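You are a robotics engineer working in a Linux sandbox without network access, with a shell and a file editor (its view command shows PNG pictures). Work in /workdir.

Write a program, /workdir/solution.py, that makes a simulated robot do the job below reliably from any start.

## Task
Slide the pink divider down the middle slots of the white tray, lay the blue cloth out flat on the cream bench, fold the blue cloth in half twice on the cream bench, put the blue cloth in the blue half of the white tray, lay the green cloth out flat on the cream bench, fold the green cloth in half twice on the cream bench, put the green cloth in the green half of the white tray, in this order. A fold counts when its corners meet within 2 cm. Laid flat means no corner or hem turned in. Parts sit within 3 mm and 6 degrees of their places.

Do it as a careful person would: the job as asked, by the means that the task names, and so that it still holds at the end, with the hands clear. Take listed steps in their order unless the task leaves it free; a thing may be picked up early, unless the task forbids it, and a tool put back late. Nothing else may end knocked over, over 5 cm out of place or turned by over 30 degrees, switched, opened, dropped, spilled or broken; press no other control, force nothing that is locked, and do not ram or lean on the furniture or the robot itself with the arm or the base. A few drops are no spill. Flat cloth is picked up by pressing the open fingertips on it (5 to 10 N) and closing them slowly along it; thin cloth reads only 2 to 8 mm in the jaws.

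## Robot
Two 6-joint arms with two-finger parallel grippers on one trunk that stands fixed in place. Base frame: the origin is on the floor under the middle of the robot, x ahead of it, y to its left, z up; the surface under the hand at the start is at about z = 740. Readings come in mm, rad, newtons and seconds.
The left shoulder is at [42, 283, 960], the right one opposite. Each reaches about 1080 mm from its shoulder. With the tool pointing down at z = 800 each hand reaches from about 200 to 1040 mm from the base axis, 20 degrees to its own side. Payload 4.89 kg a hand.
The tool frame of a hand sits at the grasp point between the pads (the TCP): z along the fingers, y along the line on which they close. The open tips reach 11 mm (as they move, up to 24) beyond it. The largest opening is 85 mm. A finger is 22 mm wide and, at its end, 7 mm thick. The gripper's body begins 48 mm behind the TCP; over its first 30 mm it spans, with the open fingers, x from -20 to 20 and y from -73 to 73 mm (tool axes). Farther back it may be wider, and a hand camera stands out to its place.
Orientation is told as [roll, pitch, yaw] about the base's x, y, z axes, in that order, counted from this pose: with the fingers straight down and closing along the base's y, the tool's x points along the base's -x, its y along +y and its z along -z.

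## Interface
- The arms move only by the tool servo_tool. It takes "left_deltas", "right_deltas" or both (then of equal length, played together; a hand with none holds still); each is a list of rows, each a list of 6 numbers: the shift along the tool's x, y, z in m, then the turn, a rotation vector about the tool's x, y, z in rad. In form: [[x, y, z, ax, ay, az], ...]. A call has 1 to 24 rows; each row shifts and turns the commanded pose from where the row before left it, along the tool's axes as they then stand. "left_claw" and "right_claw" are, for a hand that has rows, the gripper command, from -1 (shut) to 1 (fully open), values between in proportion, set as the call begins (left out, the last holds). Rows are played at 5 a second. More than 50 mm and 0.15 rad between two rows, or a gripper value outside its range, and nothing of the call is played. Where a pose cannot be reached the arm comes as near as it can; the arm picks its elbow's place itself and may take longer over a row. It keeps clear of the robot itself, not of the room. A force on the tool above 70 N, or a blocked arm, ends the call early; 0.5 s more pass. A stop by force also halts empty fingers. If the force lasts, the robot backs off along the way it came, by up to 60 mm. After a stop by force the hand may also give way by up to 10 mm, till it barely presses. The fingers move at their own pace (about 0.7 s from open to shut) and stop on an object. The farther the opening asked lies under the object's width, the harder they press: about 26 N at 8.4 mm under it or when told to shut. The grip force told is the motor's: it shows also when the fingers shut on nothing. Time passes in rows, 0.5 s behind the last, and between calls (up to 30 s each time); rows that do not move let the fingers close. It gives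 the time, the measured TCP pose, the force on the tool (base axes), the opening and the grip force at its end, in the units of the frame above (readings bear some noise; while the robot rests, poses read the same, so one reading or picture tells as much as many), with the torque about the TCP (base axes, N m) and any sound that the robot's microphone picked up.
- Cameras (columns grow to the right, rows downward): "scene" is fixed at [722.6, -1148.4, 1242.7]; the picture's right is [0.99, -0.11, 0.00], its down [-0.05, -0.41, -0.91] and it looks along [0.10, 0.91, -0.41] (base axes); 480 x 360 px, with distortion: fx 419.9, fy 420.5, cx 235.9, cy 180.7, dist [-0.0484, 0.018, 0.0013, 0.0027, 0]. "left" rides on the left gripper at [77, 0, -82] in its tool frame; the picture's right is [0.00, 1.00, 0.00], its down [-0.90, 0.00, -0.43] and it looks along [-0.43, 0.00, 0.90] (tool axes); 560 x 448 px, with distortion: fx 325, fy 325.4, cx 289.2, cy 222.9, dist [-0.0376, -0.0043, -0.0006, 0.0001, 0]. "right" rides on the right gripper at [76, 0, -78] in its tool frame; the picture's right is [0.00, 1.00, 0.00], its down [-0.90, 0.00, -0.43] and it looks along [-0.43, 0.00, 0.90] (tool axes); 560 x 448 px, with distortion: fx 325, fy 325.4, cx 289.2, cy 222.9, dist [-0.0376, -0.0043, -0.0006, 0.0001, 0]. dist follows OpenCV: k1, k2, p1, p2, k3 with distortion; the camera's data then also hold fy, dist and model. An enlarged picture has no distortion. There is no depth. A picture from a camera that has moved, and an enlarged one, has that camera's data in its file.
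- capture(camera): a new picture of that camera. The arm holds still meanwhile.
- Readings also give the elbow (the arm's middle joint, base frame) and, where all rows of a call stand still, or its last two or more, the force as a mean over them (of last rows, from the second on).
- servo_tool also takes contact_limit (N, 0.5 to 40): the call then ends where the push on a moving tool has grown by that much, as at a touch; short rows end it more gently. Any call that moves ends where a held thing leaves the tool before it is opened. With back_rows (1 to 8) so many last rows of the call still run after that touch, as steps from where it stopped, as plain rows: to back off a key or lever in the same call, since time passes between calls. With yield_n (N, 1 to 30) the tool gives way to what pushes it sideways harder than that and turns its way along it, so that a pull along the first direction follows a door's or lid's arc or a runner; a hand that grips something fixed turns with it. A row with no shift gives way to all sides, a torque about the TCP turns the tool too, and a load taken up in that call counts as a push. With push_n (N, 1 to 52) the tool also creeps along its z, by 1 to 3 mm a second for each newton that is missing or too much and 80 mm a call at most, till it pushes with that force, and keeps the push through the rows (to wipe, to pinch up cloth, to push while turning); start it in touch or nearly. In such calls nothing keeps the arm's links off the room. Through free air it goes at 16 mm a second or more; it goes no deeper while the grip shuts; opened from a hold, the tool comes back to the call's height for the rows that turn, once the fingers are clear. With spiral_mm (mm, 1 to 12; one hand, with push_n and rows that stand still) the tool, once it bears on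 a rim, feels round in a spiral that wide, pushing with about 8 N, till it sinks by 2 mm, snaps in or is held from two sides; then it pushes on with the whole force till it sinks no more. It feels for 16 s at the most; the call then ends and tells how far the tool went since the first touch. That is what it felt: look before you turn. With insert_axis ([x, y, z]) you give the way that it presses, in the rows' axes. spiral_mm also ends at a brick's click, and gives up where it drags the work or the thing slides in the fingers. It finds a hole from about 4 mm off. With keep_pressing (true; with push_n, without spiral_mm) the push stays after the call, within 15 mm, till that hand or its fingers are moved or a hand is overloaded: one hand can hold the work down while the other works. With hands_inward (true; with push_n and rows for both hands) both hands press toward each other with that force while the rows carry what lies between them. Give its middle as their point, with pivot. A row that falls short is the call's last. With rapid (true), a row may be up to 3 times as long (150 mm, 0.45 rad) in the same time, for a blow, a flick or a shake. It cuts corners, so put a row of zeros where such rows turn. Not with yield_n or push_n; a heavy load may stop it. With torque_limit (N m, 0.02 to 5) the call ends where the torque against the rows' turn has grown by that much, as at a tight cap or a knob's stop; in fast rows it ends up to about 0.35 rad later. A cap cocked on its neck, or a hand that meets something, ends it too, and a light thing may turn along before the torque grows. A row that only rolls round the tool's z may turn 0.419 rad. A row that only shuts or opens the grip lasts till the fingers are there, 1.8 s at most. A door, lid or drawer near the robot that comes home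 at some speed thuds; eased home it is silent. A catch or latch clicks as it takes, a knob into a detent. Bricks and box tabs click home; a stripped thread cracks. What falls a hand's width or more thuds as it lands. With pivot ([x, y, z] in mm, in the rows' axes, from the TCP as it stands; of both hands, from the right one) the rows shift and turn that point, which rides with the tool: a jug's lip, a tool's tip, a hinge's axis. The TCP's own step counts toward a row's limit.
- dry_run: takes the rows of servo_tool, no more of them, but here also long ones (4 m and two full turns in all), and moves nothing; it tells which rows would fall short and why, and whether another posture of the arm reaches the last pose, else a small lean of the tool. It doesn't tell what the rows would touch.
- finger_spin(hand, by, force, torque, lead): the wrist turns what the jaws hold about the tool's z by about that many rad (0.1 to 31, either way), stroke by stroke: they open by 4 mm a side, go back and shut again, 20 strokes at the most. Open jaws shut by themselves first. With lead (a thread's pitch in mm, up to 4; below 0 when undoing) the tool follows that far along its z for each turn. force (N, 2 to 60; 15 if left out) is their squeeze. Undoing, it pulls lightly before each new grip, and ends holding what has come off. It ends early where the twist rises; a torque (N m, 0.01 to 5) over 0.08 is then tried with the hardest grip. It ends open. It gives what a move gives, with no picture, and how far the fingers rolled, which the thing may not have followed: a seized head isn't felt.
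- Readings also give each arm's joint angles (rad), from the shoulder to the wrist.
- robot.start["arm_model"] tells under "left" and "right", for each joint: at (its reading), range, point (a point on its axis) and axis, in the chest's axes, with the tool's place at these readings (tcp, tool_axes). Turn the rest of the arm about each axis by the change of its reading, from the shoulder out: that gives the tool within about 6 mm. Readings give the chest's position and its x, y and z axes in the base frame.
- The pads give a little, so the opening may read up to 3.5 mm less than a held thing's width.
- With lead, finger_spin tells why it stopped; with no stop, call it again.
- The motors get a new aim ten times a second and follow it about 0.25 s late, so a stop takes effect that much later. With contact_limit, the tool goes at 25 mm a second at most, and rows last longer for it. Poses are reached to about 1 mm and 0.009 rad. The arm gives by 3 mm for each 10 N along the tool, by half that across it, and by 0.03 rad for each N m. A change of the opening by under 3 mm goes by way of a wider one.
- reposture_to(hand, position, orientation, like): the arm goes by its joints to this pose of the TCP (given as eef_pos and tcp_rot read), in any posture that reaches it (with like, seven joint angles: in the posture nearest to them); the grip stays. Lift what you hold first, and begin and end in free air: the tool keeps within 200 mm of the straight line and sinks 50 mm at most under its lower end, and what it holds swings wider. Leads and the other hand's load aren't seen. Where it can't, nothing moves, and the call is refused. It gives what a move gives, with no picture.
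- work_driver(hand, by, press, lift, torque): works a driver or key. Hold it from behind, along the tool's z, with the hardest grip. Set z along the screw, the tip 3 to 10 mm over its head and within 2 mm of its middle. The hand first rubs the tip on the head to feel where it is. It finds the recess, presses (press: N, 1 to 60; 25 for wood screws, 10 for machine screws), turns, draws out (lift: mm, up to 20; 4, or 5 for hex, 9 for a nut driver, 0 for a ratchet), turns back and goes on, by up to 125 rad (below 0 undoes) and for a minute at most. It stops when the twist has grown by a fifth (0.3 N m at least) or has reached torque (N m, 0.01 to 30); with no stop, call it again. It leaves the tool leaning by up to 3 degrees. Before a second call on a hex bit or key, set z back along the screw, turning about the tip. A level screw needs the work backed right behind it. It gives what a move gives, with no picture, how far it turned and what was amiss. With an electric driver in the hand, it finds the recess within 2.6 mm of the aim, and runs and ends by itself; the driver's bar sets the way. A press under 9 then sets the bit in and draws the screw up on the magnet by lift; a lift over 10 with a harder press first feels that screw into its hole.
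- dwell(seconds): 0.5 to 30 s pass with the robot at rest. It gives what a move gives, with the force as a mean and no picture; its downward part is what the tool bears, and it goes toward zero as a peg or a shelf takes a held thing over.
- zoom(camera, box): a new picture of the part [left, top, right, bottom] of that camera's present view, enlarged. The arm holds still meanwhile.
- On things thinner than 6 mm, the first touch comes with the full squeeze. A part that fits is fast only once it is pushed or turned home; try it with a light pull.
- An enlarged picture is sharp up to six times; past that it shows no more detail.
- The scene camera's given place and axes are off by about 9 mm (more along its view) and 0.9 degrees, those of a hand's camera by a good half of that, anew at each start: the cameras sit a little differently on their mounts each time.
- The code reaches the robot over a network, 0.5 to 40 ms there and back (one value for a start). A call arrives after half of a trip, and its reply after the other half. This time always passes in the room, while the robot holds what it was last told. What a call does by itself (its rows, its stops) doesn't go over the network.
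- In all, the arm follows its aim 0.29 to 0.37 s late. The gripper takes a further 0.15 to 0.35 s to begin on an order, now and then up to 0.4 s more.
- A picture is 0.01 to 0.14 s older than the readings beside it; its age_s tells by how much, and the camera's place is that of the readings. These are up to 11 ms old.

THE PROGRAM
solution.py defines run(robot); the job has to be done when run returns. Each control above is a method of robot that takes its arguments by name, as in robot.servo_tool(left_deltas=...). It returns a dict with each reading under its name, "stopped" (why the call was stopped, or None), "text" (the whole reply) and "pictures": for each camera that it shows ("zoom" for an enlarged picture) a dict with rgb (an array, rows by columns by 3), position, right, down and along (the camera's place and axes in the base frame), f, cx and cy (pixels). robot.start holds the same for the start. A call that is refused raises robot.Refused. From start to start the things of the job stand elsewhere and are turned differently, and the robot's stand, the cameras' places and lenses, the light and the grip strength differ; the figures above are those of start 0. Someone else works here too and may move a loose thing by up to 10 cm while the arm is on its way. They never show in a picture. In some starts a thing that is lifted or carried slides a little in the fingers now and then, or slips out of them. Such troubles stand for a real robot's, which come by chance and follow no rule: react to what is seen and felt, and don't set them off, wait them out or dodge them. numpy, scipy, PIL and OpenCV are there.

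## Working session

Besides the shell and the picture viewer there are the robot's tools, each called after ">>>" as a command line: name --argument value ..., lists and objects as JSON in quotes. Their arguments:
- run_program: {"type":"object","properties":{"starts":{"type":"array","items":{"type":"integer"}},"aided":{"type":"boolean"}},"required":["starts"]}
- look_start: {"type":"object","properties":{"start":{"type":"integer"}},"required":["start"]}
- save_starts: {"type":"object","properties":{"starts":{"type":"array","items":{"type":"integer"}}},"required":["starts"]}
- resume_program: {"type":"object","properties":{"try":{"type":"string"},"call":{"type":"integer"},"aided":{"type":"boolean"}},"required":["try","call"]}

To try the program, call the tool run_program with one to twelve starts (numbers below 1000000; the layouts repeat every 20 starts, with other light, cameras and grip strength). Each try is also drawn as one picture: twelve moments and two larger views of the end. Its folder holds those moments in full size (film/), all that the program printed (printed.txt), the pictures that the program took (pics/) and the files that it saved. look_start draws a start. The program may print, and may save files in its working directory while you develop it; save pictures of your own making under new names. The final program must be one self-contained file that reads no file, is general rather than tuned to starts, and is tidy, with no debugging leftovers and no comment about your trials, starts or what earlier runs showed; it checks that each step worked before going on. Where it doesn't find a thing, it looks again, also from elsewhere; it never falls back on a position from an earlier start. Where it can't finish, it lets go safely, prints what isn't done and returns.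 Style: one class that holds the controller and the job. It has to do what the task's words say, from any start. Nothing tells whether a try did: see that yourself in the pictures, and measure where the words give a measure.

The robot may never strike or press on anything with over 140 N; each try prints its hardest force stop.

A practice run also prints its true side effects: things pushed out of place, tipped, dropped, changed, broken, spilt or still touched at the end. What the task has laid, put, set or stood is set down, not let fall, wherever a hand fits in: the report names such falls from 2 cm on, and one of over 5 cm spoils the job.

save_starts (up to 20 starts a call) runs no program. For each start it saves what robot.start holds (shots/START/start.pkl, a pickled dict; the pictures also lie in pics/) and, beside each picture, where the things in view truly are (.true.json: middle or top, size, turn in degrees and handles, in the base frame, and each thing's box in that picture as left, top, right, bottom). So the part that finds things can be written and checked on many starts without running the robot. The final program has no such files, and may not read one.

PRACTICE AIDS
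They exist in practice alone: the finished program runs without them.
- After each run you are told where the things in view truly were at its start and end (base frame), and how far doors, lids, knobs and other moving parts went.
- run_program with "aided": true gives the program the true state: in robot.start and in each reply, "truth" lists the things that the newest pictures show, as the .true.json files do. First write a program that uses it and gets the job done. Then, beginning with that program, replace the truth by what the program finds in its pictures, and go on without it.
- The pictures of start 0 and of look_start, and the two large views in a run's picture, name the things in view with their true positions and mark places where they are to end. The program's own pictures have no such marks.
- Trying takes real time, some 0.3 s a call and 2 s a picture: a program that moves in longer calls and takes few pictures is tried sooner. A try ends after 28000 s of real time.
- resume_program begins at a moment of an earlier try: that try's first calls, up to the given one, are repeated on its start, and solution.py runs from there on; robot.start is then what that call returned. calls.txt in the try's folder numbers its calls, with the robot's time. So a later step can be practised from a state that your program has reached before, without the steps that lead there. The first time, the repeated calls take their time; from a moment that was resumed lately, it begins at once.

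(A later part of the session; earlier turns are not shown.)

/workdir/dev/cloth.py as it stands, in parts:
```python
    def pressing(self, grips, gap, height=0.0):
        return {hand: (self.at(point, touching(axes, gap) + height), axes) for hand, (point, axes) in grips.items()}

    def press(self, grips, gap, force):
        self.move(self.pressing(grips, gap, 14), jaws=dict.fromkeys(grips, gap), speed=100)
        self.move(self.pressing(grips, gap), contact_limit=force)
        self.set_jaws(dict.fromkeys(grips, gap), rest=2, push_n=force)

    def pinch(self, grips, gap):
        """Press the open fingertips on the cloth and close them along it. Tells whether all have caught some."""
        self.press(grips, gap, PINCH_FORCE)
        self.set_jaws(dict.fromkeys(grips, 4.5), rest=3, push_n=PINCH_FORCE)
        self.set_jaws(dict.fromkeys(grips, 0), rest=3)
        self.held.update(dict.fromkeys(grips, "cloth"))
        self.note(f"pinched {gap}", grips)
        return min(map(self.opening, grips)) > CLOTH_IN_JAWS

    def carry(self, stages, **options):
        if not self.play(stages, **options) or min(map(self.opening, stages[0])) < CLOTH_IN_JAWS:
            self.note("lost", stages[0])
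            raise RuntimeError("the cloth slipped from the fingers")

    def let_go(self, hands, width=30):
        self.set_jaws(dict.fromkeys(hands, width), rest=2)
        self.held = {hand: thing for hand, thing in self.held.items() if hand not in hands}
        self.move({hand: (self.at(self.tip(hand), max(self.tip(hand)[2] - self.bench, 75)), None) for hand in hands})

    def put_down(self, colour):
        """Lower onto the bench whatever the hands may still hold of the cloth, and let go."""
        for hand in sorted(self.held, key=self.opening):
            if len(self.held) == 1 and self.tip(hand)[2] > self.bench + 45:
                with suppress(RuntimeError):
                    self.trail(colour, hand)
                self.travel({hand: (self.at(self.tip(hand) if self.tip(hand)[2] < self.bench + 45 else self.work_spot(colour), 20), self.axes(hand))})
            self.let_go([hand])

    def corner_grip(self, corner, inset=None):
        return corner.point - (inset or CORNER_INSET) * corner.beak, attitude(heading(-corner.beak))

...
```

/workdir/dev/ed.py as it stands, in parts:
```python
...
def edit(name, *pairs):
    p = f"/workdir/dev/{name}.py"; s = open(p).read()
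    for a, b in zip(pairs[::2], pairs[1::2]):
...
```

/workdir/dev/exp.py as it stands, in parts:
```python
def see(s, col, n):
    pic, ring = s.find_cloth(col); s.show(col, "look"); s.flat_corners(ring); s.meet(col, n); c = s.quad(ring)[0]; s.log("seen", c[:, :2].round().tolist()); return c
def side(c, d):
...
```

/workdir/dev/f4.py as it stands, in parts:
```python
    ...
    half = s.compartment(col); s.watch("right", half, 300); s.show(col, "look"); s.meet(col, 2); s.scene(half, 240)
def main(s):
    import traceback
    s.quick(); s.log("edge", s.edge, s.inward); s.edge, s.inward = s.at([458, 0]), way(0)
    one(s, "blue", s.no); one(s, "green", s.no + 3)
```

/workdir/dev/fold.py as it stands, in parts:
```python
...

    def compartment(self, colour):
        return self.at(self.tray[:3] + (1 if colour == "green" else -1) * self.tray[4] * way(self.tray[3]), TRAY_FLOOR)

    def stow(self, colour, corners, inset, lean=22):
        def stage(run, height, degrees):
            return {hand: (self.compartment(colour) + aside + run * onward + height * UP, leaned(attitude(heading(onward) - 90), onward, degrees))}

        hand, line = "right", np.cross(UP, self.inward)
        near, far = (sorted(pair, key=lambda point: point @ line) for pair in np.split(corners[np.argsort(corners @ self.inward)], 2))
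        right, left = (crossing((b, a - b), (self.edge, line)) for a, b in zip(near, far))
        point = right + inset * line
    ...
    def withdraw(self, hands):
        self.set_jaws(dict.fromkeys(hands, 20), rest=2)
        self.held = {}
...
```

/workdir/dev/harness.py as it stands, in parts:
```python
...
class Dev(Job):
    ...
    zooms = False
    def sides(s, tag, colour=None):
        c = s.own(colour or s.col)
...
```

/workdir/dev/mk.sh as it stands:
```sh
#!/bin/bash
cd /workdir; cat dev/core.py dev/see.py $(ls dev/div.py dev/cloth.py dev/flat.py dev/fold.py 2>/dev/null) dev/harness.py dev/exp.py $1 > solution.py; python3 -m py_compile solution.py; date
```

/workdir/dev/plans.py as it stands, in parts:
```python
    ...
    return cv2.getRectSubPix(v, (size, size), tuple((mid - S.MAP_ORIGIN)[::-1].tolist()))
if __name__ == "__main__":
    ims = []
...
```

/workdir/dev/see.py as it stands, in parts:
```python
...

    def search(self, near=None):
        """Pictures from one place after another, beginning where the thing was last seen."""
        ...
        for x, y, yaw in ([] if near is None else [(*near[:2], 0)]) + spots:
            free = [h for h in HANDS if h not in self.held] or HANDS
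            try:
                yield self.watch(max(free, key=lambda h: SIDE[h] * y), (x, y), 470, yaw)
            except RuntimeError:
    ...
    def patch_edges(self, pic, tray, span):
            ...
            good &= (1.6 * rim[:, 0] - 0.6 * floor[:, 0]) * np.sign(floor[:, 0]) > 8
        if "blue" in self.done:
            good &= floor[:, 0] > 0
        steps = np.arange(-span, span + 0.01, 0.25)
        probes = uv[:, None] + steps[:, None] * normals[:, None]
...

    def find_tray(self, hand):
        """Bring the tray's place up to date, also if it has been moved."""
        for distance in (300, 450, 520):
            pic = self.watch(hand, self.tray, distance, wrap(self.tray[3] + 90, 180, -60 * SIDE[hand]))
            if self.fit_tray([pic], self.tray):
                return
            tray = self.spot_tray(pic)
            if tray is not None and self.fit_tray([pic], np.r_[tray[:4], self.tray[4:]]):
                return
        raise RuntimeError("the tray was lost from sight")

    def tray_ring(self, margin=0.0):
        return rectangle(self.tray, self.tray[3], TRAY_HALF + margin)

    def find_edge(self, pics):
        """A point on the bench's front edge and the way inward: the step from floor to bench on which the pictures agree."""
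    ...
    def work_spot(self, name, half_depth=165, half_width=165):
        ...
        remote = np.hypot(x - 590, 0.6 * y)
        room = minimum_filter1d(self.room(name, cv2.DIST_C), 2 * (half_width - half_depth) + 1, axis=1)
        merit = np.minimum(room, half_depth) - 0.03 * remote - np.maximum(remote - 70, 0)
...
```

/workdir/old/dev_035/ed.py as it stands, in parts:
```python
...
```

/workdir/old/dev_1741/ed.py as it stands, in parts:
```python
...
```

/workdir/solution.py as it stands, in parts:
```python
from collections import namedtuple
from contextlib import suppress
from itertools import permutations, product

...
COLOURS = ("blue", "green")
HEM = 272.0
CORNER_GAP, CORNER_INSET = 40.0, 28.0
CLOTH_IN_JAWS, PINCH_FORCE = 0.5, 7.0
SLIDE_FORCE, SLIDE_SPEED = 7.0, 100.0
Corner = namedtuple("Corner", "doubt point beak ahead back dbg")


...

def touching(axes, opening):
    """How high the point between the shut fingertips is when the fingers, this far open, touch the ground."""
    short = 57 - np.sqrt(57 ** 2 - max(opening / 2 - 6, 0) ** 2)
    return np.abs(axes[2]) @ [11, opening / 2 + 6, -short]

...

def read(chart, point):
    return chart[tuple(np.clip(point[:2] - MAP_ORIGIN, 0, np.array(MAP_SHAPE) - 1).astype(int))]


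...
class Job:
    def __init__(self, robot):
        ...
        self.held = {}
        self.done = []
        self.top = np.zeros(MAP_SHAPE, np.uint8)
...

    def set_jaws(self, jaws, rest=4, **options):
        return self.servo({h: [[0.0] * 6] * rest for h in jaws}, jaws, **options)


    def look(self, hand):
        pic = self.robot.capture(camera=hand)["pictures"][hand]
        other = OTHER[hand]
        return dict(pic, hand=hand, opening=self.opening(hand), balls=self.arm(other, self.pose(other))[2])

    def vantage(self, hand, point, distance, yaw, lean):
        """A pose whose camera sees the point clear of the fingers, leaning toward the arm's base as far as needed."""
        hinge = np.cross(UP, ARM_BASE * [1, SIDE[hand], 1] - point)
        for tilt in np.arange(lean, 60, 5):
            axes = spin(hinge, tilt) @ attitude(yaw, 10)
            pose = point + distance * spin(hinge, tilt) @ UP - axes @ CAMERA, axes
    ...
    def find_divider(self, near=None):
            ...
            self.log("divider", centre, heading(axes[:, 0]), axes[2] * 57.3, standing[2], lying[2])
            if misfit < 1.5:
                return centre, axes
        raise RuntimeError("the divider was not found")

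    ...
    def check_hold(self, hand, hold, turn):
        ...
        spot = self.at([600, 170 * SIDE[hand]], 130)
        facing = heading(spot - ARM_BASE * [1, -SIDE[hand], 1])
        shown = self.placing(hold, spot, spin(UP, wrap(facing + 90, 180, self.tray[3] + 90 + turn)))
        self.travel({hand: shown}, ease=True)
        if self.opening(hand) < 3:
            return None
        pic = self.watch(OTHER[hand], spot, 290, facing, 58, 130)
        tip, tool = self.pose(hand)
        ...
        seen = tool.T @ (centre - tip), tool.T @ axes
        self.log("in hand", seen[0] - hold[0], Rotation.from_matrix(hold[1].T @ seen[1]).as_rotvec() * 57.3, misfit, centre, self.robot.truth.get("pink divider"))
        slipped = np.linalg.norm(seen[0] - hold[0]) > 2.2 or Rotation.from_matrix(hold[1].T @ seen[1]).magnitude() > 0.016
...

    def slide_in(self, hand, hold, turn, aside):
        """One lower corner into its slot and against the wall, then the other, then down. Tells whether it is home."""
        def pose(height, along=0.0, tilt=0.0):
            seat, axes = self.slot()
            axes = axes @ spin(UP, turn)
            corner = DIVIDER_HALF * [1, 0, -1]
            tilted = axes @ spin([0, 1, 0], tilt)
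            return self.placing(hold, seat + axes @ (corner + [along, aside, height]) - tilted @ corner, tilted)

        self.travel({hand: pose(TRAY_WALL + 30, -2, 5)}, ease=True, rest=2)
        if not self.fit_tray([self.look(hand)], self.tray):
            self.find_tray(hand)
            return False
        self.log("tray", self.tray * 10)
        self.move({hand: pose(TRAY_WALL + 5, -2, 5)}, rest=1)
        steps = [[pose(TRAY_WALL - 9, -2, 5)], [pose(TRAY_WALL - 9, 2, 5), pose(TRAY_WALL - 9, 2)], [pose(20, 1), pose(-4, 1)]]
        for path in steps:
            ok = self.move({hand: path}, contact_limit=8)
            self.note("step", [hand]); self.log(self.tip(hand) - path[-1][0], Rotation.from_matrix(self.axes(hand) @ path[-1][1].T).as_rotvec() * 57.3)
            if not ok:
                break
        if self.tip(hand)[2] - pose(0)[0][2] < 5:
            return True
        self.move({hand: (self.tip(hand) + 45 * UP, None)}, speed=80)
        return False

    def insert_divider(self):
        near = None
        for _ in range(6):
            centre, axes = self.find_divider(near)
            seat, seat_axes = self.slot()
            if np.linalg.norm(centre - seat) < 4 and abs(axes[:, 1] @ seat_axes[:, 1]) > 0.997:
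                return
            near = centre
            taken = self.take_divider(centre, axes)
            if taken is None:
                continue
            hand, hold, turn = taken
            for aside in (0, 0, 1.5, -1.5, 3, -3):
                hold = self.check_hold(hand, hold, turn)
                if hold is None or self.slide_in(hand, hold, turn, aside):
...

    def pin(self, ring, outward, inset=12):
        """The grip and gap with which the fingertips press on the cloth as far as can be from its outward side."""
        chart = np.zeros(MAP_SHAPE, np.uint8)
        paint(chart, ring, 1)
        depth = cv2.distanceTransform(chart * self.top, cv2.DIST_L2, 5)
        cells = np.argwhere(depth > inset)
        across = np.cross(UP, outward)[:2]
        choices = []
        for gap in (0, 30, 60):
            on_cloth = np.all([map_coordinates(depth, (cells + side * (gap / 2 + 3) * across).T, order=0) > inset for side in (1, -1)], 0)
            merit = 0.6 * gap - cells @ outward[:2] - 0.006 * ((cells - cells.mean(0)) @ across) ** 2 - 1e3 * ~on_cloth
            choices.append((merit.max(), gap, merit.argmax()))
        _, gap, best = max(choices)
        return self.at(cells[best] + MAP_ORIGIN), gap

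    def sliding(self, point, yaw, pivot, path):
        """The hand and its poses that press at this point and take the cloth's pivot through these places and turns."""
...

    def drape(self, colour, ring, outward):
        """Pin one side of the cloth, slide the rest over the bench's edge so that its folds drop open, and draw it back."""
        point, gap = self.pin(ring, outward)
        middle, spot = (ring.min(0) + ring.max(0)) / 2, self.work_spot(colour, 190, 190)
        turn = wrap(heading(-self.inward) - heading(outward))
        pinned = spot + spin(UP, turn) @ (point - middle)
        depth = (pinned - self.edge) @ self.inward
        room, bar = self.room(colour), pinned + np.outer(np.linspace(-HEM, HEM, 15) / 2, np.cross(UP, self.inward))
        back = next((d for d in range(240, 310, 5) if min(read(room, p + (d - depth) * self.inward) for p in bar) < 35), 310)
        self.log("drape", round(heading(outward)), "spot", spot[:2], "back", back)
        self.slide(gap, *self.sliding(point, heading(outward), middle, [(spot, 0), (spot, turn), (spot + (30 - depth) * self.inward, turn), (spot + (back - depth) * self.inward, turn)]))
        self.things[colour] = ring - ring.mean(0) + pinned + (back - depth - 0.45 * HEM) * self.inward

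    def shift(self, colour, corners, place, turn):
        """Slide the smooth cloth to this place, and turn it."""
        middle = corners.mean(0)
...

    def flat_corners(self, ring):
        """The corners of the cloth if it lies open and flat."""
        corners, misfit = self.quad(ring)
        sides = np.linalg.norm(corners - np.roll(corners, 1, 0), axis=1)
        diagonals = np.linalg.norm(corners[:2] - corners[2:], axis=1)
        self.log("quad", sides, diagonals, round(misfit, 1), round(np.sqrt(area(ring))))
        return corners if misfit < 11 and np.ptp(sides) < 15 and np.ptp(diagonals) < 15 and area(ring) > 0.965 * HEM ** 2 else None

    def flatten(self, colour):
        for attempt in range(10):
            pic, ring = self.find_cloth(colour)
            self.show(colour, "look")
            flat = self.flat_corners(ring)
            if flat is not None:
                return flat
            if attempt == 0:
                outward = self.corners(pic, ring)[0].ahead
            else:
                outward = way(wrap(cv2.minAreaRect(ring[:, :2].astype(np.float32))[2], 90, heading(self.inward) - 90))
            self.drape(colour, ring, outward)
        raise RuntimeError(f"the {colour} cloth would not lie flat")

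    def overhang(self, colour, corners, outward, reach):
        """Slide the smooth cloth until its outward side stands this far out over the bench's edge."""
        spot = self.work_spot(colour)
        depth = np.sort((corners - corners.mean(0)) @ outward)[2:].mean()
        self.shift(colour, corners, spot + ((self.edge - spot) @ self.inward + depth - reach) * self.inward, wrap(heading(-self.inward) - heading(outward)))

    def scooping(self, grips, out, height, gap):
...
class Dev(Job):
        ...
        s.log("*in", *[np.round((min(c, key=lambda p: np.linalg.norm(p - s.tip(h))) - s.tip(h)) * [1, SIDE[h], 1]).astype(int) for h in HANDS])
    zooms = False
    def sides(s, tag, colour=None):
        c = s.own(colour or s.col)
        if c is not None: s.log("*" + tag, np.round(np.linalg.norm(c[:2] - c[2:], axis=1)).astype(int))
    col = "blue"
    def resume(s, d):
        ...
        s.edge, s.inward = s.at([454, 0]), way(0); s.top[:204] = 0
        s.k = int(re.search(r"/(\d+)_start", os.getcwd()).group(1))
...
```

View /workdir/view/s.png

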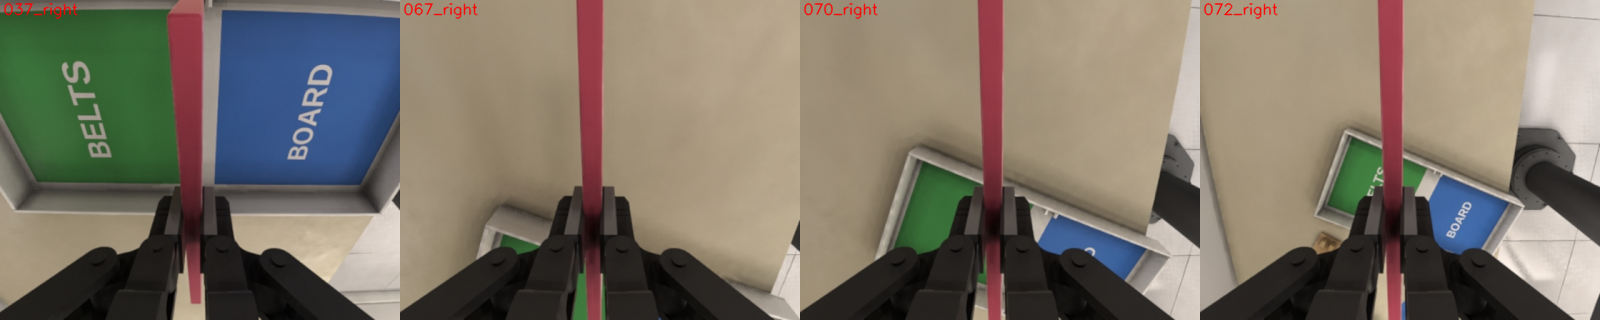

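```bash
cd /workdir/dev; python3 - <<'E'
from ed import *
# ---------------- core
edit("core", "from collections import namedtuple\n", "", "from itertools import permutations, product", "from itertools import chain, product",
"CORNER_GAP, CORNER_INSET = 40.0, 28.0\nCLOTH_IN_JAWS, PINCH_FORCE = 0.5, 7.0\n", "CLOTH_IN_JAWS, DIVIDER_IN_JAWS = 0.6, 3.0\nPINCH_FORCE, PINCH_GAP = 7.0, 44.0\nSCOOP_TILT, FOLD_LEAN, STOW_LEAN, SPLAY = 42.0, 34.0, 22.0, 6.0\n",
'Corner = namedtuple("Corner", "doubt point beak ahead back dbg")\n', "",
'''def read(chart, point):
    return chart[tuple(np.clip(point[:2] - MAP_ORIGIN, 0, np.array(MAP_SHAPE) - 1).astype(int))]
''', '''def footprint(*rings):
    chart = np.zeros(MAP_SHAPE, np.uint8)
    for ring in rings:
        paint(chart, ring, 1)
    return chart


def depths(chart, metric=cv2.DIST_L2):
    return cv2.distanceTransform(chart.astype(np.uint8), metric, 5)


def read(chart, points):
    return chart[tuple(np.clip(points[..., :2] - MAP_ORIGIN, 0, np.array(MAP_SHAPE) - 1).astype(int).T)]


def facing(corners, outward):
    """The two corners of the side that faces this way and the two behind them, each pair left first as seen from outside."""
    first = np.argmax(np.cross(np.array([unit(side) for side in corners - np.roll(corners, 1, 0)]), UP) @ outward)
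    return corners[[first, first - 1]], corners[[first - 3, first - 2]]
''')
method("core", "set_jaws", '''
    def set_jaws(self, jaws, rest=4, **options):
        return self.servo({h: [[0.0] * 6] * rest for h in jaws}, jaws, **options)

    def alone(self, goals, **options):
        """Go to these poses while any other hand steps aside."""
        return self.travel({hand: self.parked(hand) for hand in HANDS} | goals, **options)

    def let_go(self, hands, width=40, back=0):
        """Open the jaws, draw the fingers back this far, and lift them clear."""
        self.set_jaws({hand: max(width, self.opening(hand) + 16) for hand in hands}, rest=1)
        self.held = {hand: thing for hand, thing in self.held.items() if hand not in hands}
        self.move({hand: [(self.tip(hand) - back * self.axes(hand)[:, 2] + height * UP, None) for height in (0, 45)] for hand in hands}, speed=100)
''')
# ---------------- see
edit("see", "def search(self, near=None):", "def search(self, near=None, hands=HANDS):",
"""            free = [h for h in HANDS if h not in self.held] or HANDS
""", "", "max(free, key", "max(hands, key",
"""        if "blue" in self.done:
            good &= floor[:, 0] > 0
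""", "")
method("see", "find_tray", '''
    def find_tray(self, hand):
        """Bring the tray's place up to date, also if it has been moved."""
        close = (self.watch(hand, self.tray, distance, wrap(self.tray[3] + 90, 180, -60 * SIDE[hand])) for distance in (300, 470))
        for pic in chain(close, self.search(hands=[hand])):
            tray = self.spot_tray(pic)
            guesses = [self.tray] if tray is None else [np.r_[tray[:4], self.tray[4:]], self.tray]
            if any(self.fit_tray([pic], guess) for guess in guesses):
                return
        raise RuntimeError("the tray was lost from sight")

    def tray_hand(self):
        return "left" if self.tray[1] > 0 else "right"
''')
method("see", "room", '''
    def obstacles(self, name):
        return footprint(self.tray_ring(), *(ring for other, ring in self.things.items() if other != name))
''')
edit("see", "self.room(name, cv2.DIST_C)", "depths(self.top > self.obstacles(name), cv2.DIST_C)")
method("see", "corners", '''
    def hem_direction(self, pic, ring):
        """The way a hem runs from the point of the outline that is most square, sharp, smooth and flush with the bench."""
        back, ahead = np.roll(ring, 12, 0) - ring, np.roll(ring, -12, 0) - ring
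        angles = (heading(back.T) - heading(ahead.T)) % 360
        seen = self.in_sight(pic, ring)
        found = [(np.inf, -self.inward)]
        for i in np.flatnonzero((angles == minimum_filter1d(angles, 31, mode="wrap")) & (angles < 165)):
            sides = [fit_line(ring.take(i + sign * np.arange(5, 30), 0, mode="wrap")) for sign in (1, -1)]
            a, b = sides[0][1], sides[1][1]
            angle = (heading(b) - heading(a)) % 360
            if angle > 165 or not seen.take(range(i - 24, i + 25), mode="wrap").all():
                continue
            blunt = np.linalg.norm(crossing(*sides) - ring[i])
            point = crossing(*sides) if blunt < 4 else ring[i]
            near, far = (self.shade(pic, [point + run * edge + side * np.cross(edge, UP) for run in range(5, 36, 3) for side, edge in ((out, a), (-out, b))])
                         for out in (5, 22))
            ruffle = self.shade(pic, [point + u * a + v * b for u in range(6, 30, 3) for v in range(6, 42 - u, 3)]).std()
            flaws = np.array([(angle - 87) / (10 if angle > 87 else 14), np.clip(blunt - 2, 0, 6) / 2, max(side[2] for side in sides) / 0.8,
                              max(np.mean(far - near), 0) / 0.12, ruffle / 0.12])
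            found.append((flaws @ flaws, a))
        return min(found, key=lambda choice: choice[0])[1]
''')
open("see.py", "a").write('''    def unmoved(self, colour, hand):
        """Whether the cloth still lies where it was last seen. In doubt it is looked at from above, and the hands come back."""
        pic, ring, poses = self.look(hand), self.things[colour], {h: self.pose(h) for h in HANDS}
        cells = 6 * np.argwhere(depths(footprint(ring) & self.top)[::6, ::6] > 12)
        points = np.c_[cells + MAP_ORIGIN, np.full(len(cells), self.bench)]
        u, v = self.project(pic, points[self.in_sight(pic, points)]).astype(int).T
        self.log("unmoved", len(u), round(colour_mask(pic["rgb"], colour)[v, u].mean(), 3))
        if colour_mask(pic["rgb"], colour)[v, u].sum() > 0.95 * len(u):
            return True
        if np.linalg.norm(self.find_cloth(colour)[1].mean(0) - ring.mean(0)) > 12:
            return False
        return self.travel(poses)

''')
# ---------------- divider
edit("div", """            if misfit < 1.5:
                return centre, axes
""", """            if misfit < 1.5:
                return centre, axes @ spin([1, 0, 0], 180 * (axes[2, 1] + axes[2, 2] < 0))
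""", """        self.travel({hand: shown}, ease=True)
        if self.opening(hand) < 3:
            return None
""", """        if self.opening(hand) < DIVIDER_IN_JAWS or not self.travel({hand: shown}, ease=True):
            return None
""", "facing = heading(spot", "sight = heading(spot", "wrap(facing + 90", "wrap(sight + 90", "290, facing, 58", "290, sight, 58",
', misfit, centre, self.robot.truth.get("pink divider"))', ", misfit)")
method("div", "slide_in", '''
    def slide_in(self, hand, hold, turn, aside):
        """One lower corner into its slot and against the wall, then the other, then down. Tells whether it went in."""
        def pose(height, along=0.0, tilt=0.0):
            seat, axes = self.slot()
            axes = axes @ spin(UP, turn)
            corner = DIVIDER_HALF * [1, 0, -1]
            tilted = axes @ spin([0, 1, 0], tilt)
            return self.placing(hold, seat + axes @ (corner + [along, aside, height]) - tilted @ corner, tilted)

        if not self.travel({hand: pose(TRAY_WALL + 30, -2, 5)}, ease=True, rest=2):
            return False
        if not self.fit_tray([self.look(hand)], self.tray):
            self.find_tray(hand)
            return False
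        steps = [[pose(TRAY_WALL + 20, -2, 5), pose(TRAY_WALL + 5, -2, 5)], [pose(TRAY_WALL - 9, -2, 5)], [pose(TRAY_WALL - 9, 2, 5), pose(TRAY_WALL - 9, 2)]]
        if all(self.move({hand: path}, contact_limit=8) for path in steps):
            if self.move({hand: [pose(20, 1), pose(7, 1)]}, contact_limit=8):
                self.move({hand: pose(-1, 1)}, speed=10, contact_limit=4)
            self.note("*in", [hand])
            return True
        self.note("*stalled", [hand])
        self.rise([hand], 45, speed=50, rest=2)
        if self.fit_tray([self.look(hand)], self.tray):
            return False
        self.rise([hand], -45, contact_limit=8)
        return True

    def stand_divider(self, hand, hold):
        """Stand the held divider on a free patch of the bench and let it go."""
        spot = self.work_spot("divider", 110, 110)
        poses = [self.placing(hold, spot + DIVIDER_HALF[2] * UP, spin(UP, turn)) for turn in (0, 180)]
        point, tool = min(poses, key=lambda pose: abs(self.arm(hand, pose)[1]))
        if self.travel({hand: (point + 35 * UP, tool)}, ease=True):
            self.move({hand: (point - 20 * UP, tool)}, speed=15, contact_limit=4)
        self.let_go([hand])

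    def lift_lying_divider(self, centre, axes):
        """Grip the lying divider across its width, near one end. Gives the hand, or None if it has not caught it."""
        choices = []
        for hand, flip, offset in product(HANDS, (1, -1), (50, -50)):
            tool = np.c_[flip * axes[:, 0], flip * axes[:, 2], -axes[:, 1]]
            grip = centre + tool @ [-offset, 0, 6], tool
            if all(self.reaches(hand, (grip[0] - back * tool[:, 2], tool)) for back in (0, 40)):
                room = read(depths(self.tray_walls() == 0), grip[0] + np.outer([-33, 33], tool[:, 1])).min()
                choices.append((min(room, 30) + offset / 10 - abs(self.arm(hand, grip)[1]) / 40, hand, grip, offset))
        if not choices:
            raise RuntimeError("the divider lies out of reach")
        _, hand, (point, tool), offset = max(choices, key=lambda choice: choice[0])
        self.alone({hand: (point - 40 * tool[:, 2], tool)}, jaws={hand: 64})
        self.move({hand: (point, tool)}, contact_limit=5)
        self.set_jaws({hand: 0}, rest=1)
        self.note("*across", [hand])
        if abs(self.opening(hand) - 2 * DIVIDER_HALF[2]) < 5 and self.rise([hand], 70, speed=60):
            self.held[hand] = "divider"
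            return hand, offset
        self.let_go([hand], 66, 20)
        return None

    def raise_divider(self, centre, axes):
        """Pick the lying divider up, pass its long edge to the other hand, and stand it on the bench."""
        lifted = self.lift_lying_divider(centre, axes)
        if lifted is None:
            return
        giver, offset = lifted
        taker, spot = OTHER[giver], self.work_spot("divider", 110, 110) + 110 * UP
        given, tool = (leaned(attitude(), way(90 * SIDE[hand]), 45) for hand in (giver, taker))
        point = spot + tool @ [offset / 5, 0, -3]
        if self.travel({giver: (spot + given @ [-offset, 0, 6], given), taker: (point - 70 * tool[:, 2], tool)}, jaws={taker: 36}, speed=150, ease=True):
            self.move({taker: (point - 30 * tool[:, 2], tool)})
            self.move({taker: (point, tool)}, contact_limit=6)
            self.set_jaws({taker: 0}, rest=1)
            self.held[taker] = "divider"
        self.note("*passed"); self.scene(spot, 300)
        self.let_go([giver], 66, 90)
        if taker in self.held:
            self.stand_divider(taker, (tool.T @ (spot - point), FINGERS_DOWN))

    def in_slots(self, centre, axes):
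        seat, seat_axes = self.slot()
        miss = (centre + DIVIDER_HALF[2] * (axes[:, 2] - UP) - seat) @ seat_axes
        self.log("miss", miss)
        return (np.abs(miss) < [9, 3.5, 26]).all() and abs(wrap(heading(axes[:, 0]) - heading(seat_axes[:, 0]), 180)) < 2

    def press_home(self):
        """Push the divider down its slots with the fingertips, and feel how high it stands."""
        hand, (seat, axes) = self.tray_hand(), self.slot()
        tool = attitude(wrap(self.tray[3], 180))
        for run, force in ((0, 8), (60, 15), (-60, 15), (0, 25)):
            top = seat + axes @ [run, 0, DIVIDER_HALF[2]]
            self.travel({hand: (top + 30 * UP, tool)}, jaws={hand: 6})
            self.move({hand: (top - 6 * UP, tool)}, speed=12, contact_limit=force)
            height = self.tip(hand)[2] - top[2]
            self.note(f"*home {height:.1f}", [hand])
            self.rise([hand], 30)
            if run == 0 and abs(height) < 3:
                return
        raise RuntimeError("the divider sticks in its slots")
''')
method("div", "insert_divider", '''
    def bring_divider(self, hand, hold, turn):
        """Carry the divider to its slots, checking on the way that it has not slid in the fingers."""
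        for aside in (0, 0, 1.5, -1.5, 3, -3):
            hold = self.check_hold(hand, hold, turn)
            if hold is None or self.slide_in(hand, hold, turn, aside):
                self.let_go([hand])
                return
        self.stand_divider(hand, hold)

    def insert_divider(self):
        near = None
        for _ in range(12):
            near, axes = self.find_divider(near)
            self.things.setdefault("stand", rectangle(near, heading(axes[:, 0]), DIVIDER_HALF[::2]))
            if self.in_slots(near, axes):
                self.press_home()
                return
            if axes[2, 2] < 0.95:
                self.raise_divider(near, axes)
                near = self.work_spot("divider", 110, 110)
            elif taken := self.take_divider(near, axes):
                self.bring_divider(*taken)
                near = self.tip(taken[0])
                self.find_tray(self.tray_hand())
        raise RuntimeError("the divider would not go into its slots")
''')
edit("see", "    def find_edge(self", '''    def compartment(self, colour):
        return self.at(self.tray[:3] + (1 if colour == "green" else -1) * self.tray[4] * way(self.tray[3]), TRAY_FLOOR)

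    def square(self, colour, half):
        return footprint(rectangle(self.compartment(colour), self.tray[3], half))

    def tray_walls(self):
        return footprint(self.tray_ring()) > self.square("blue", 88) + self.square("green", 88)

    def find_edge(self''')
open("cloth.py", "w").write('''    def pressing(self, grips, gap, height=0.0):
        return {hand: (self.at(point, touching(axes, gap) + height), axes) for hand, (point, axes) in grips.items()}

    def press(self, grips, gap, force):
        self.move(self.pressing(grips, gap, 14), jaws=dict.fromkeys(grips, gap), speed=120)
        self.move(self.pressing(grips, gap), contact_limit=force)
        self.set_jaws(dict.fromkeys(grips, gap), rest=2, push_n=force)

    def carry(self, stages, **options):
        if min(map(self.opening, stages[0])) < CLOTH_IN_JAWS:
            raise RuntimeError("the cloth is not in the fingers")
        if not self.play(stages, **options) or min(map(self.opening, stages[0])) < CLOTH_IN_JAWS:
            self.note("lost", stages[0])
            raise RuntimeError("the cloth slipped from the fingers")

    def hoisted(self, hand, point, height, axes):
        """The pose this high above the point, or as much nearer to the arm's own side as it has to be."""
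        points = np.linspace(self.at(point, height), self.at([580, 300 * SIDE[hand]], height), 40)
        return next((p for p in points if self.arm(hand, (p, axes))[0] > 20), points[-1]), axes

    def shake_out(self, colour, point):
        """Pinch the cloth here, let it hang from one hand so that it falls open, and draw it out along the bench."""
        tool = attitude(wrap(self.tray[3], 180))
        hand = max(HANDS, key=lambda h: (self.reaches(h, (point, tool)), SIDE[h] * point[1]))
        self.alone(self.pressing({hand: (point, tool)}, PINCH_GAP, 70), jaws={hand: PINCH_GAP})
        self.press({hand: (point, tool)}, PINCH_GAP, PINCH_FORCE)
        self.set_jaws({hand: 4.5}, rest=3, push_n=PINCH_FORCE)
        self.set_jaws({hand: 0}, rest=3)
        self.held[hand] = colour
        self.note("pinched", [hand]); self.log("*shake")
        onward, middle = way(90 * SIDE[hand]), self.work_spot(colour, 125, 270)
        self.carry([{hand: self.hoisted(hand, point, height, tool)} for height in (100, 395)], ease=True)
        self.carry([{hand: self.hoisted(hand, middle - 200 * onward, 395, tool)}], ease=True, rest=2)
        self.carry([{hand: self.hoisted(hand, middle + run * onward, height, tool)} for run, height in ((-150, 310), (90, 60), (140, 15))], speed=180)
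        self.let_go([hand])
        self.things[colour] = rectangle(middle, 0, HEM / 2)

''')
method("flat", "pin", '''
    def pin(self, ring, outward, inset=12):
        """The grip and gap with which the fingertips press on the cloth as far as can be from its outward side."""
        depth = depths(footprint(ring) & self.top)
        cells = np.argwhere((depth > inset) & (depths(footprint(self.tray_ring()) == 0) > 50))
        if not len(cells):
            raise RuntimeError("too little of the cloth lies free on the bench")
        across = np.cross(UP, outward)[:2]
        choices = []
        for gap in (0, 30, 60):
            on_cloth = np.all([map_coordinates(depth, (cells + side * (gap / 2 + 3) * across).T, order=0) > inset for side in (1, -1)], 0)
            merit = 0.6 * gap - cells @ outward[:2] - 0.006 * ((cells - cells.mean(0)) @ across) ** 2 - 1e3 * ~on_cloth
            choices.append((merit.max(), gap, merit.argmax()))
        _, gap, best = max(choices)
        return self.at(cells[best] + MAP_ORIGIN), gap
''')
method("flat", "slide", '''
    def slide(self, colour, gap, hand, poses):
        """Press the fingertips on the cloth and take it through these poses, unless it has been moved meanwhile."""
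        self.alone(self.pressing({hand: poses[0]}, gap, 105), jaws={hand: gap}, rest=1)
        if not self.unmoved(colour, hand):
            return False
        self.press({hand: poses[0]}, gap, SLIDE_FORCE)
        sunk = self.tip(hand)[2] - self.bench
        self.move({hand: [(self.at(point, sunk), axes) for point, axes in poses[1:]]}, speed=SLIDE_SPEED, push_n=SLIDE_FORCE)
        self.note("slid", [hand])
        self.rise([hand], 70)
        return True

    def detour(self, colour, start, end):
        """The point to pass between these two so that the cloth keeps farthest from the other things."""
        def crowding(via):
            shifts = np.vstack([np.linspace(start, via, 12), np.linspace(via, end, 12)]) - start
            return (np.maximum(60 - read(room, self.things[colour][::10] + shifts[:, None]), 0) ** 2).sum()

        room = depths(self.obstacles(colour) == 0)
        step = ((end - start) @ self.inward) * self.inward
        return min([(start + end) / 2, start + step, end - step], key=crowding)
''')
method("flat", "drape", '''
    def drape(self, colour, ring, outward):
        """Pin one side of the cloth, slide the rest over the bench's edge so that its folds drop open, and draw it back."""
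        point, gap = self.pin(ring, outward)
        middle, spot = (ring.min(0) + ring.max(0)) / 2, self.work_spot(colour, 190, 190)
        turn = wrap(heading(-self.inward) - heading(outward))
        pinned = spot + spin(UP, turn) @ (point - middle)
        depth = (pinned - self.edge) @ self.inward
        room, bar = depths(self.obstacles(colour) == 0), pinned + np.outer(np.linspace(-HEM, HEM, 15) / 2, np.cross(UP, self.inward))
        back = next((d for d in range(240, 310, 5) if read(room, bar + (d + 35 - depth) * self.inward).min() < 5), 310)
        self.log("drape", round(heading(outward)), "spot", spot[:2], "back", back)
        path = [(self.detour(colour, middle, spot), 0), (spot, 0)] + [(spot + (d - depth) * self.inward, turn) for d in (depth, 30, back)]
        if self.slide(colour, gap, *self.sliding(point, heading(outward), middle, path)):
            self.things[colour] = ring - ring.mean(0) + pinned + (back - depth - 0.45 * HEM) * self.inward
''')
method("flat", "shift", "")
method("flat", "flat_corners", '''
    def flat_corners(self, ring):
        """The corners of the cloth if it lies open and flat."""
        corners, misfit = self.quad(ring)
        sides = np.linalg.norm(corners - np.roll(corners, 1, 0), axis=1)
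        diagonals = np.linalg.norm(corners[:2] - corners[2:], axis=1)
        self.log("quad", sides, diagonals, round(misfit, 1), round(np.sqrt(area(ring))))
        return corners if misfit < 11 and np.ptp(sides) < 15 and np.ptp(diagonals) < 15 and area(ring) > 0.965 * HEM ** 2 else None
''')
method("flat", "flatten", '''
    def flatten(self, colour):
        """Hang one side of the cloth after another over the edge until it lies flat. Gives its corners."""
        sizes = []
        for _ in range(20):
            pic, ring = self.find_cloth(colour)
            self.show(colour, "look")
            flat = self.flat_corners(ring)
            if flat is not None:
                return flat
            sizes.append(area(ring) / HEM ** 2)
            if len(sizes) == 1:
                self.drape(colour, ring, self.hem_direction(pic, ring))
            elif len(sizes) > 8 or len(sizes) > 2 and sizes[-1] < min(0.62, sizes[-3] + 0.05):
                self.shake_out(colour, self.pin(ring, way(self.dice.uniform(0, 360)), 20)[0])
                sizes = []
            else:
                self.drape(colour, ring, way(wrap(cv2.minAreaRect(ring[:, :2].astype(np.float32))[2], 90, heading(self.inward) - 90)))
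        raise RuntimeError(f"the {colour} cloth would not lie flat")
''')
open("fold.py", "w").write('''    def sides(self, colour, outward, size, slack):
        """Look at the cloth, which must be a neat rectangle this wide and deep. Gives its outward and its opposite corners."""
        corners, misfit = self.quad(self.find_cloth(colour)[1])
        near, far = facing(corners, outward)
        lengths = np.linalg.norm([near[0] - near[1], far[0] - far[1], *(near - far)], axis=1)
        self.show(colour, "look"); self.log("quad", lengths, np.linalg.norm(corners[:2] - corners[2:], axis=1), round(misfit, 1), 0)
        if misfit > slack or np.abs(lengths - np.repeat(size, 2)).max() > slack + 4:
            raise RuntimeError(f"the {colour} cloth does not lie neatly")
        return near, far

    def overhang(self, colour, near, far, reach):
        """Slide the cloth until the side between its near corners stands this far out over the bench's edge."""
        line = np.cross(UP, self.inward)
        lengths = np.linalg.norm(near - far, axis=1)
        size = np.linalg.norm(far[0] - far[1]), lengths.mean()
        spot = self.work_spot(colour, 125, 165)
        place = spot + ((self.edge - spot) @ self.inward + size[1] / 2 - reach) * self.inward
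        for attempt in range(5):
            middle, outward = (near + far).mean(0) / 2, unit((near - far).sum(0) + np.cross(UP, (near + far)[0] - (near + far)[1]))
            turn = wrap(heading(-self.inward) - heading(outward))
            if attempt: self.log("*out", np.round((self.edge - near) @ self.inward - reach), round(turn))
            if np.abs((self.edge - near) @ self.inward - reach).max() < 5 + 2 * attempt and abs(turn) < 4 and abs((place - middle) @ line) < 25:
                return near, far
            path = [(spot, turn), (place, turn)] if abs(turn) > 45 else [(place, turn)]
            if self.slide(colour, 80, *self.sliding(middle, heading(outward) + 90 * (size[1] > 1.5 * size[0]), middle, path)):
                self.things[colour], outward = self.things[colour] - middle + place, -self.inward
            near, far = self.sides(colour, outward, size, 22)
            near = far + [length * unit(a - b) for length, a, b in zip(lengths, near, far)]
        raise RuntimeError(f"the {colour} cloth would not lie at the bench's edge")

    def scooping(self, grips, out, height, gap):
        """The poses that hold the tips of the lower fingers this far out from the bench's edge and above it."""
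        return {hand: (self.at(point, height) - out * self.inward + axes @ [0, np.sign(axes[2, 1]) * gap / 2, shortening(gap)], axes)
                for hand, (point, axes) in grips.items()}

    def clamp(self, colour, grips):
        """Bring the lower fingers under the overhanging hem, raise it, and shut the jaws on it."""
        self.alone(self.scooping(grips, 22, 30, OPEN), jaws=dict.fromkeys(grips, OPEN), rest=1)
        if not self.unmoved(colour, next(iter(grips))):
            raise RuntimeError(f"the {colour} cloth has been moved")
        self.play([self.scooping(grips, 22, -42, OPEN)])
        for out, height, gap in ((2, -42, OPEN), (2, 0, OPEN), (2, 4, 55), (-1, 7, 25), (-7, 12, 0)):
            self.play([self.scooping(grips, out, height, gap)], speed=70, jaws=dict.fromkeys(grips, gap), rest=1)
        self.note("pinched", grips)
        self.held.update(dict.fromkeys(grips, colour))

    def fold(self, colour, near, far, reach, inset, spread):
        """Take the near corners at the bench's edge and lay them on the far ones. Gives the crease's ends and those corners."""
        def tool(hand, lean):
            return leaned(leaned(attitude(heading(-SIDE[hand] * line)), SIDE[hand] * line, SPLAY), self.inward, lean)

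        def stage(part, height, lean):
            return {hand: (self.at(point, height), tool(hand, lean)) for hand, point in zip(HANDS, starts + part * (ends - starts))}

        line = np.cross(UP, self.inward)
        near, far = self.overhang(colour, near, far, reach)
        width, together = np.linalg.norm(far[0] - far[1]), np.outer([1, -1], unit(far[1] - far[0]))
        rims = np.array([crossing((b, a - b), (self.edge, line)) for a, b in zip(near, far)])
        inset = min(inset, min(width, np.linalg.norm(rims[0] - rims[1])) / 2 - 47)
        starts = rims + inset * together
        ends = far + (inset - spread) * together + [(HEM - 2 - np.linalg.norm(a - b)) * unit(a - b) for a, b in zip(rims, far)]
        self.clamp(colour, stage(0, 0, -SCOOP_TILT))
        self.carry([stage(0.2, 62, -25), stage(0.42, 108, -5), stage(0.55, 110, 5)], speed=100)
        self.caught(colour)
        self.carry([stage(0.8, 56, 30), stage(0.96, 20, FOLD_LEAN), stage(1, 14, FOLD_LEAN)], speed=100)
        self.note("laid"); self.show(colour)
        self.let_go(HANDS, 20, 32)
        try: return self.sides(colour, -self.inward, (width, HEM / 2 - 1), 11)
        finally: self.meet(colour, 1 if width > 200 else 2)

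    def stow(self, colour, near, far, reach, inset, roll, tilt):
        """Take the folded cloth by its open end, close to its four corners, and lay it in its half of the tray."""
        def stage(run, height, lean, roll=0):
            return {hand: (self.compartment(colour) + aside + run * onward + height * UP, leaned(attitude(heading(onward) - 90, roll), onward, lean))}

        hand, line = self.tray_hand(), np.cross(UP, self.inward)
        near, far = self.overhang(colour, near, far, reach)
        self.find_tray(hand)
        left, right = (crossing((b, a - b), (self.edge, line)) for a, b in zip(near, far))
        point, tool = right + inset * line, attitude(heading(line))
        onward = way(wrap(self.tray[3] + 90, 180, 90))
        aside = ((point - (left + right) / 2) @ line) * np.cross(onward, UP)
        end = HEM / 4 - 9 - reach
        self.clamp(colour, {hand: (point, leaned(tool, self.inward, -SCOOP_TILT))})
        self.carry([{hand: (self.at(point + run * self.inward, height), leaned(attitude(heading(line), r), self.inward, -lean))} for run, height, lean, r in ((10, 70, min(42, max(30, tilt)), roll / 2), (70, 170, tilt, roll))], speed=100)
        self.carry([stage(end - 95, 175, tilt, roll)], speed=130, ease=True, rest=2)
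        self.meet(colour, 2); self.scene(self.tip(hand) - 60 * UP, 220)
        self.log("refit", self.fit_tray([self.look(hand)], self.tray), self.dbg, self.tray[:4])
        self.carry([stage(end - 95, 130, min(tilt, 45), roll), stage(end - 85, 108, min(max(8, tilt), 45), 0.8 * roll), stage(end - 46, 55, min(max(STOW_LEAN, tilt), 40), 0.3 * roll), stage(end - 11, 22, STOW_LEAN + 5 * (tilt > 0)), stage(end, 15, STOW_LEAN + 5 * (tilt > 0))], speed=80)
        self.let_go([hand], 20, 32)
        del self.things[colour]

    def inspect(self, colour):
        """Look at the cloth's half of the tray. Gives a map of the cloth, and whether it lies smoothly within the half."""
        self.find_tray(self.tray_hand())
        view = self.plan_view(self.watch(self.tray_hand(), self.compartment(colour), 330), TRAY_FLOOR)
        mask, middle = colour_mask(view, colour), self.square(colour, 45) > 0
        covered = mask[middle].mean() > 0.985
        spilt = mask > self.square(colour, 103)
        shade = cv2.GaussianBlur(np.log(view.sum(2, np.float32) + 10), (0, 0), 1.2)
        ridge = np.percentile(np.hypot(*np.gradient(shade))[middle], 99)
        self.show(colour, "look"); self.meet(colour, 2); self.log("*seen", round(mask[middle].mean(), 3), spilt.sum(), round(float(ridge), 3))
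        return mask if covered else spilt, covered and ridge < 0.06 and not self.blobs(spilt, least=150)

    def retrieve(self, colour):
        """Take the cloth back to the bench if any of it lies in or on the tray."""
        mask = self.inspect(colour)[0]
        if (mask & footprint(self.tray_ring())).sum() > 500:
            depth = depths(mask & self.top) * (depths(self.tray_walls() == 0) > 42)
            if not depth.any():
                raise RuntimeError(f"the {colour} cloth is caught on the tray's wall")
            self.shake_out(colour, self.at(np.unravel_index(depth.argmax(), MAP_SHAPE) + MAP_ORIGIN))

    def put_down(self):
        """Lower onto the bench whatever the hands still hold, and let go."""
        for hand in sorted(self.held, key=self.opening):
            if len(self.held) == 1 and self.opening(hand) > CLOTH_IN_JAWS and self.tip(hand)[2] > self.bench + 40:
                self.alone({hand: (self.work_spot(self.held[hand]) + 75 * UP, attitude(heading(-self.axes(hand)[:, 0])))}, speed=120)
                self.rise([hand], -65, contact_limit=4)
            self.let_go([hand])

    def put_away(self, colour):
        for attempt in range(5):
            try:
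                if attempt:
                    self.retrieve(colour)
                v = self.variant(colour)
                near, far = facing(self.flatten(colour), -self.inward)
                self.done.add(f"lay the {colour} cloth out flat")
                crease, hems = self.fold(colour, near, far, *v[0])
                crease, hems = self.fold(colour, *np.stack([hems, crease], 1), *v[1])
                self.done.add(f"fold the {colour} cloth twice")
                self.stow(colour, hems[::-1], crease[::-1], *v[2])
                if self.inspect(colour)[1]:
                    self.done.add(f"put the {colour} cloth in the tray")
                    self.scene(self.compartment(colour), 240)
                    return
                raise RuntimeError(f"the {colour} cloth does not lie neatly in the tray")
            except RuntimeError as trouble:
                print(f"Starting over: {trouble}.")
                self.trouble(trouble)
                self.done.discard(f"fold the {colour} cloth twice")
                self.put_down()
        raise RuntimeError(f"the {colour} cloth could not be put away")

    def run(self):
        try:
            self.calibrate()
            self.survey()
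            self.keep()
            self.insert_divider()
            self.done.add(STEPS[0])
            for colour in COLOURS:
                self.put_away(colour)
        except (RuntimeError, self.robot.Refused) as trouble:
            self.trouble(trouble)
            print(f"Stopped: {trouble}. Not done: {'; '.join(step for step in STEPS if step not in self.done)}.")
        with suppress(RuntimeError, self.robot.Refused):
            self.put_down()
            self.alone({})

''')
edit("core", "self.done = []", "self.done = set()", 'HEM = 272.0\n', '''STEPS = ["slide the divider into its slots"] + [step.format(colour) for colour in COLOURS for step in
                                                ("lay the {} cloth out flat", "fold the {} cloth twice", "put the {} cloth in the tray")]
HEM = 272.0
''', '''def touching(axes, opening):''', '''def shortening(opening):
    """How far the fingertips draw back as the jaws open."""
    return 57 - np.sqrt(57 ** 2 - max(opening / 2 - 6, 0) ** 2)


def touching(axes, opening):''', '''    short = 57 - np.sqrt(57 ** 2 - max(opening / 2 - 6, 0) ** 2)
    return np.abs(axes[2]) @ [11, opening / 2 + 6, -short]''', '''    return np.abs(axes[2]) @ [11, opening / 2 + 6, -shortening(opening)]''')
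edit("harness", "    zooms = False\n", '''    zooms = False
    def keep(s):
        pickle.dump((s.mount, s.tray, s.bench), open("cal.pkl", "wb")); cv2.imwrite("top.png", s.top * 255); s.log("edge", s.edge, s.inward)
    def trouble(s, e):
        import traceback
        s.log("TROUBLE", str(e), " < ".join(f"{f.name}:{f.lineno}" for f in traceback.extract_tb(e.__traceback__)[::-1]))
    def variant(s, colour):
        k = s.no + 2 * (colour == "green")
        v = (22, 22, 3), ((22, 17)[s.no // 4 % 2], 18, 1), [(26, 45, 0, 0), (26, 36, 25, 0), (26, 45, 0, 40), (34, 48, 0, 55)][k % 4]
        s.log("*" + colour, v[1][0], "V%d" % (k % 4)); return v
''')
open("exp.py", "w").write("")
open("f4.py", "w").write("def main(s):\n    s.run()\n")
E
cd ..; dev/mk.sh dev/f4.py; python3 -m pyflakes solution.py 2>/dev/null | head; cat > dev/t9.py <<'E'
import sys, time, os; sys.path.insert(0, '/workdir/dev')
from replay import *
from fake import Fake
import traceback, itertools
os.chdir("/tmp")
rect = lambda x, y, a, b: np.c_[S.rectangle(np.array([x, y]), 0.5, np.array([a, b])), np.full(4, 740)]
def job(k):
    j = S.Dev(Fake(6)); j.no = k; j.log = j.note = j.scene = j.show = j.meet = j.caught = lambda *a: None; j.dbg = 0
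    j.mount, j.tray, j.bench = pickle.load(open("/workdir/runs/031_start5/cal.pkl", "rb")); j.top = (cv2.imread("/workdir/runs/031_start5/top.png", 0) > 0).astype(np.uint8); j.edge, j.inward = j.at([452, 0]), S.way(0)
    j.fit_tray = j.unmoved = lambda *a: True; j.spot_tray = lambda p: None
    def trouble(e): raise ValueError(" < ".join(f"{f.name}:{f.lineno}" for f in traceback.extract_tb(e.__traceback__)[::-1]) + str(e))
    j.trouble = trouble
    return j
if __name__ == "__main__":
  for k in range(24):
    j = job(k); y = (0, -30, 30)[k % 3]; w = (68, 62)[k // 12]; col = ("blue", "green")[k // 4 % 2]
    j.work_spot = lambda *a: j.at([590, y]); j.inspect = lambda c: (0, True)
    v = j.variant(col); j.flatten = lambda c: j.find_cloth(c)[1]
    it = iter([rect(640, -60, 136, 136), rect(588 - v[0][0], y, 136, 136), rect(640, y, w, 136), rect(588 - v[1][0], y, 136, w), rect(640, y, 68, w), rect(520 - v[2][0], y, 68, w)])
    def find(col):
        c = next(it); j.watch("left" if k % 5 > 2 else "right", c.mean(0), 470); j.things[col] = c; return None, c
    j.find_cloth = find; j.quad = lambda r: (r, 3)
    try: j.put_away(col); print(k, "ok", round(j.robot.t), end="; ")
    except ValueError as e: print(k, y, w, col, v, e)
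  for k, (x, y, a) in enumerate(itertools.product((520, 700, 860), (-350, -100, 50), (10, 80, 130))):
    j = job(k); j.robot.thick = 49; j.watch("right", (x, y), 270, S.wrap(a + 90, 180, 20))
    try: j.raise_divider(j.at([x, y], 4), S.spin(S.UP, a) @ S.spin([1, 0, 0], 90)); print(k, "ok", round(j.robot.t), end="; ")
    except RuntimeError as e: print(x, y, a, " < ".join(f"{f.name}:{f.lineno}" for f in traceback.extract_tb(e.__traceback__)[::-1]), e)
E
python3 dev/t9.py
```

```text
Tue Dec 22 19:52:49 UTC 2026Traceback (most recent call last):
  File "/workdir/dev/t9.py", line 23, in <module>
    try: j.put_away(col); print(k, "ok", round(j.robot.t), end="; ")
         ~~~~~~~~~~^^^^^
  File "/workdir/solution.py", line 1093, in put_away
    crease, hems = self.fold(colour, near, far, *v[0])
                   ~~~~~~~~~^^^^^^^^^^^^^^^^^^^^^^^^^^
  File "/workdir/solution.py", line 1019, in fold
    near, far = self.overhang(colour, near, far, reach)
                ~~~~~~~~~~~~~^^^^^^^^^^^^^^^^^^^^^^^^^^
  File "/workdir/solution.py", line 990, in overhang
    near, far = self.sides(colour, outward, size, 22)
                ~~~~~~~~~~^^^^^^^^^^^^^^^^^^^^^^^^^^^
TypeError: Dev.sides() takes from 2 to 3 positional arguments but 5 were given
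```

```bash
cd /workdir/dev; python3 - <<'E'
from ed import *
edit("core", "corners[[first, first - 1]], corners[[first - 3, first - 2]]", "corners[[first - 1, first]], corners[[first - 2, first - 3]]")
edit("harness", "def sides(s,", "def diag(s,")
E
cd ..; dev/mk.sh dev/f4.py; python3 dev/t9.py | cut -c1-260
```

```text
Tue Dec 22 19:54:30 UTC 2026
0 ok 105; 1 ok 105; 2 ok 108; 3 ok 109; 4 ok 108; 5 ok 109; 6 ok 106; 7 ok 106; 8 ok 108; 9 ok 110; 10 ok 105; 11 ok 108; 12 ok 105; 13 ok 108; 14 ok 109; 15 ok 106; 16 ok 105; 17 ok 108; 18 ok 109; 19 ok 108; 20 ok 109; 21 ok 106; 22 ok 106; 23 ok 109; 0 ok 1
```

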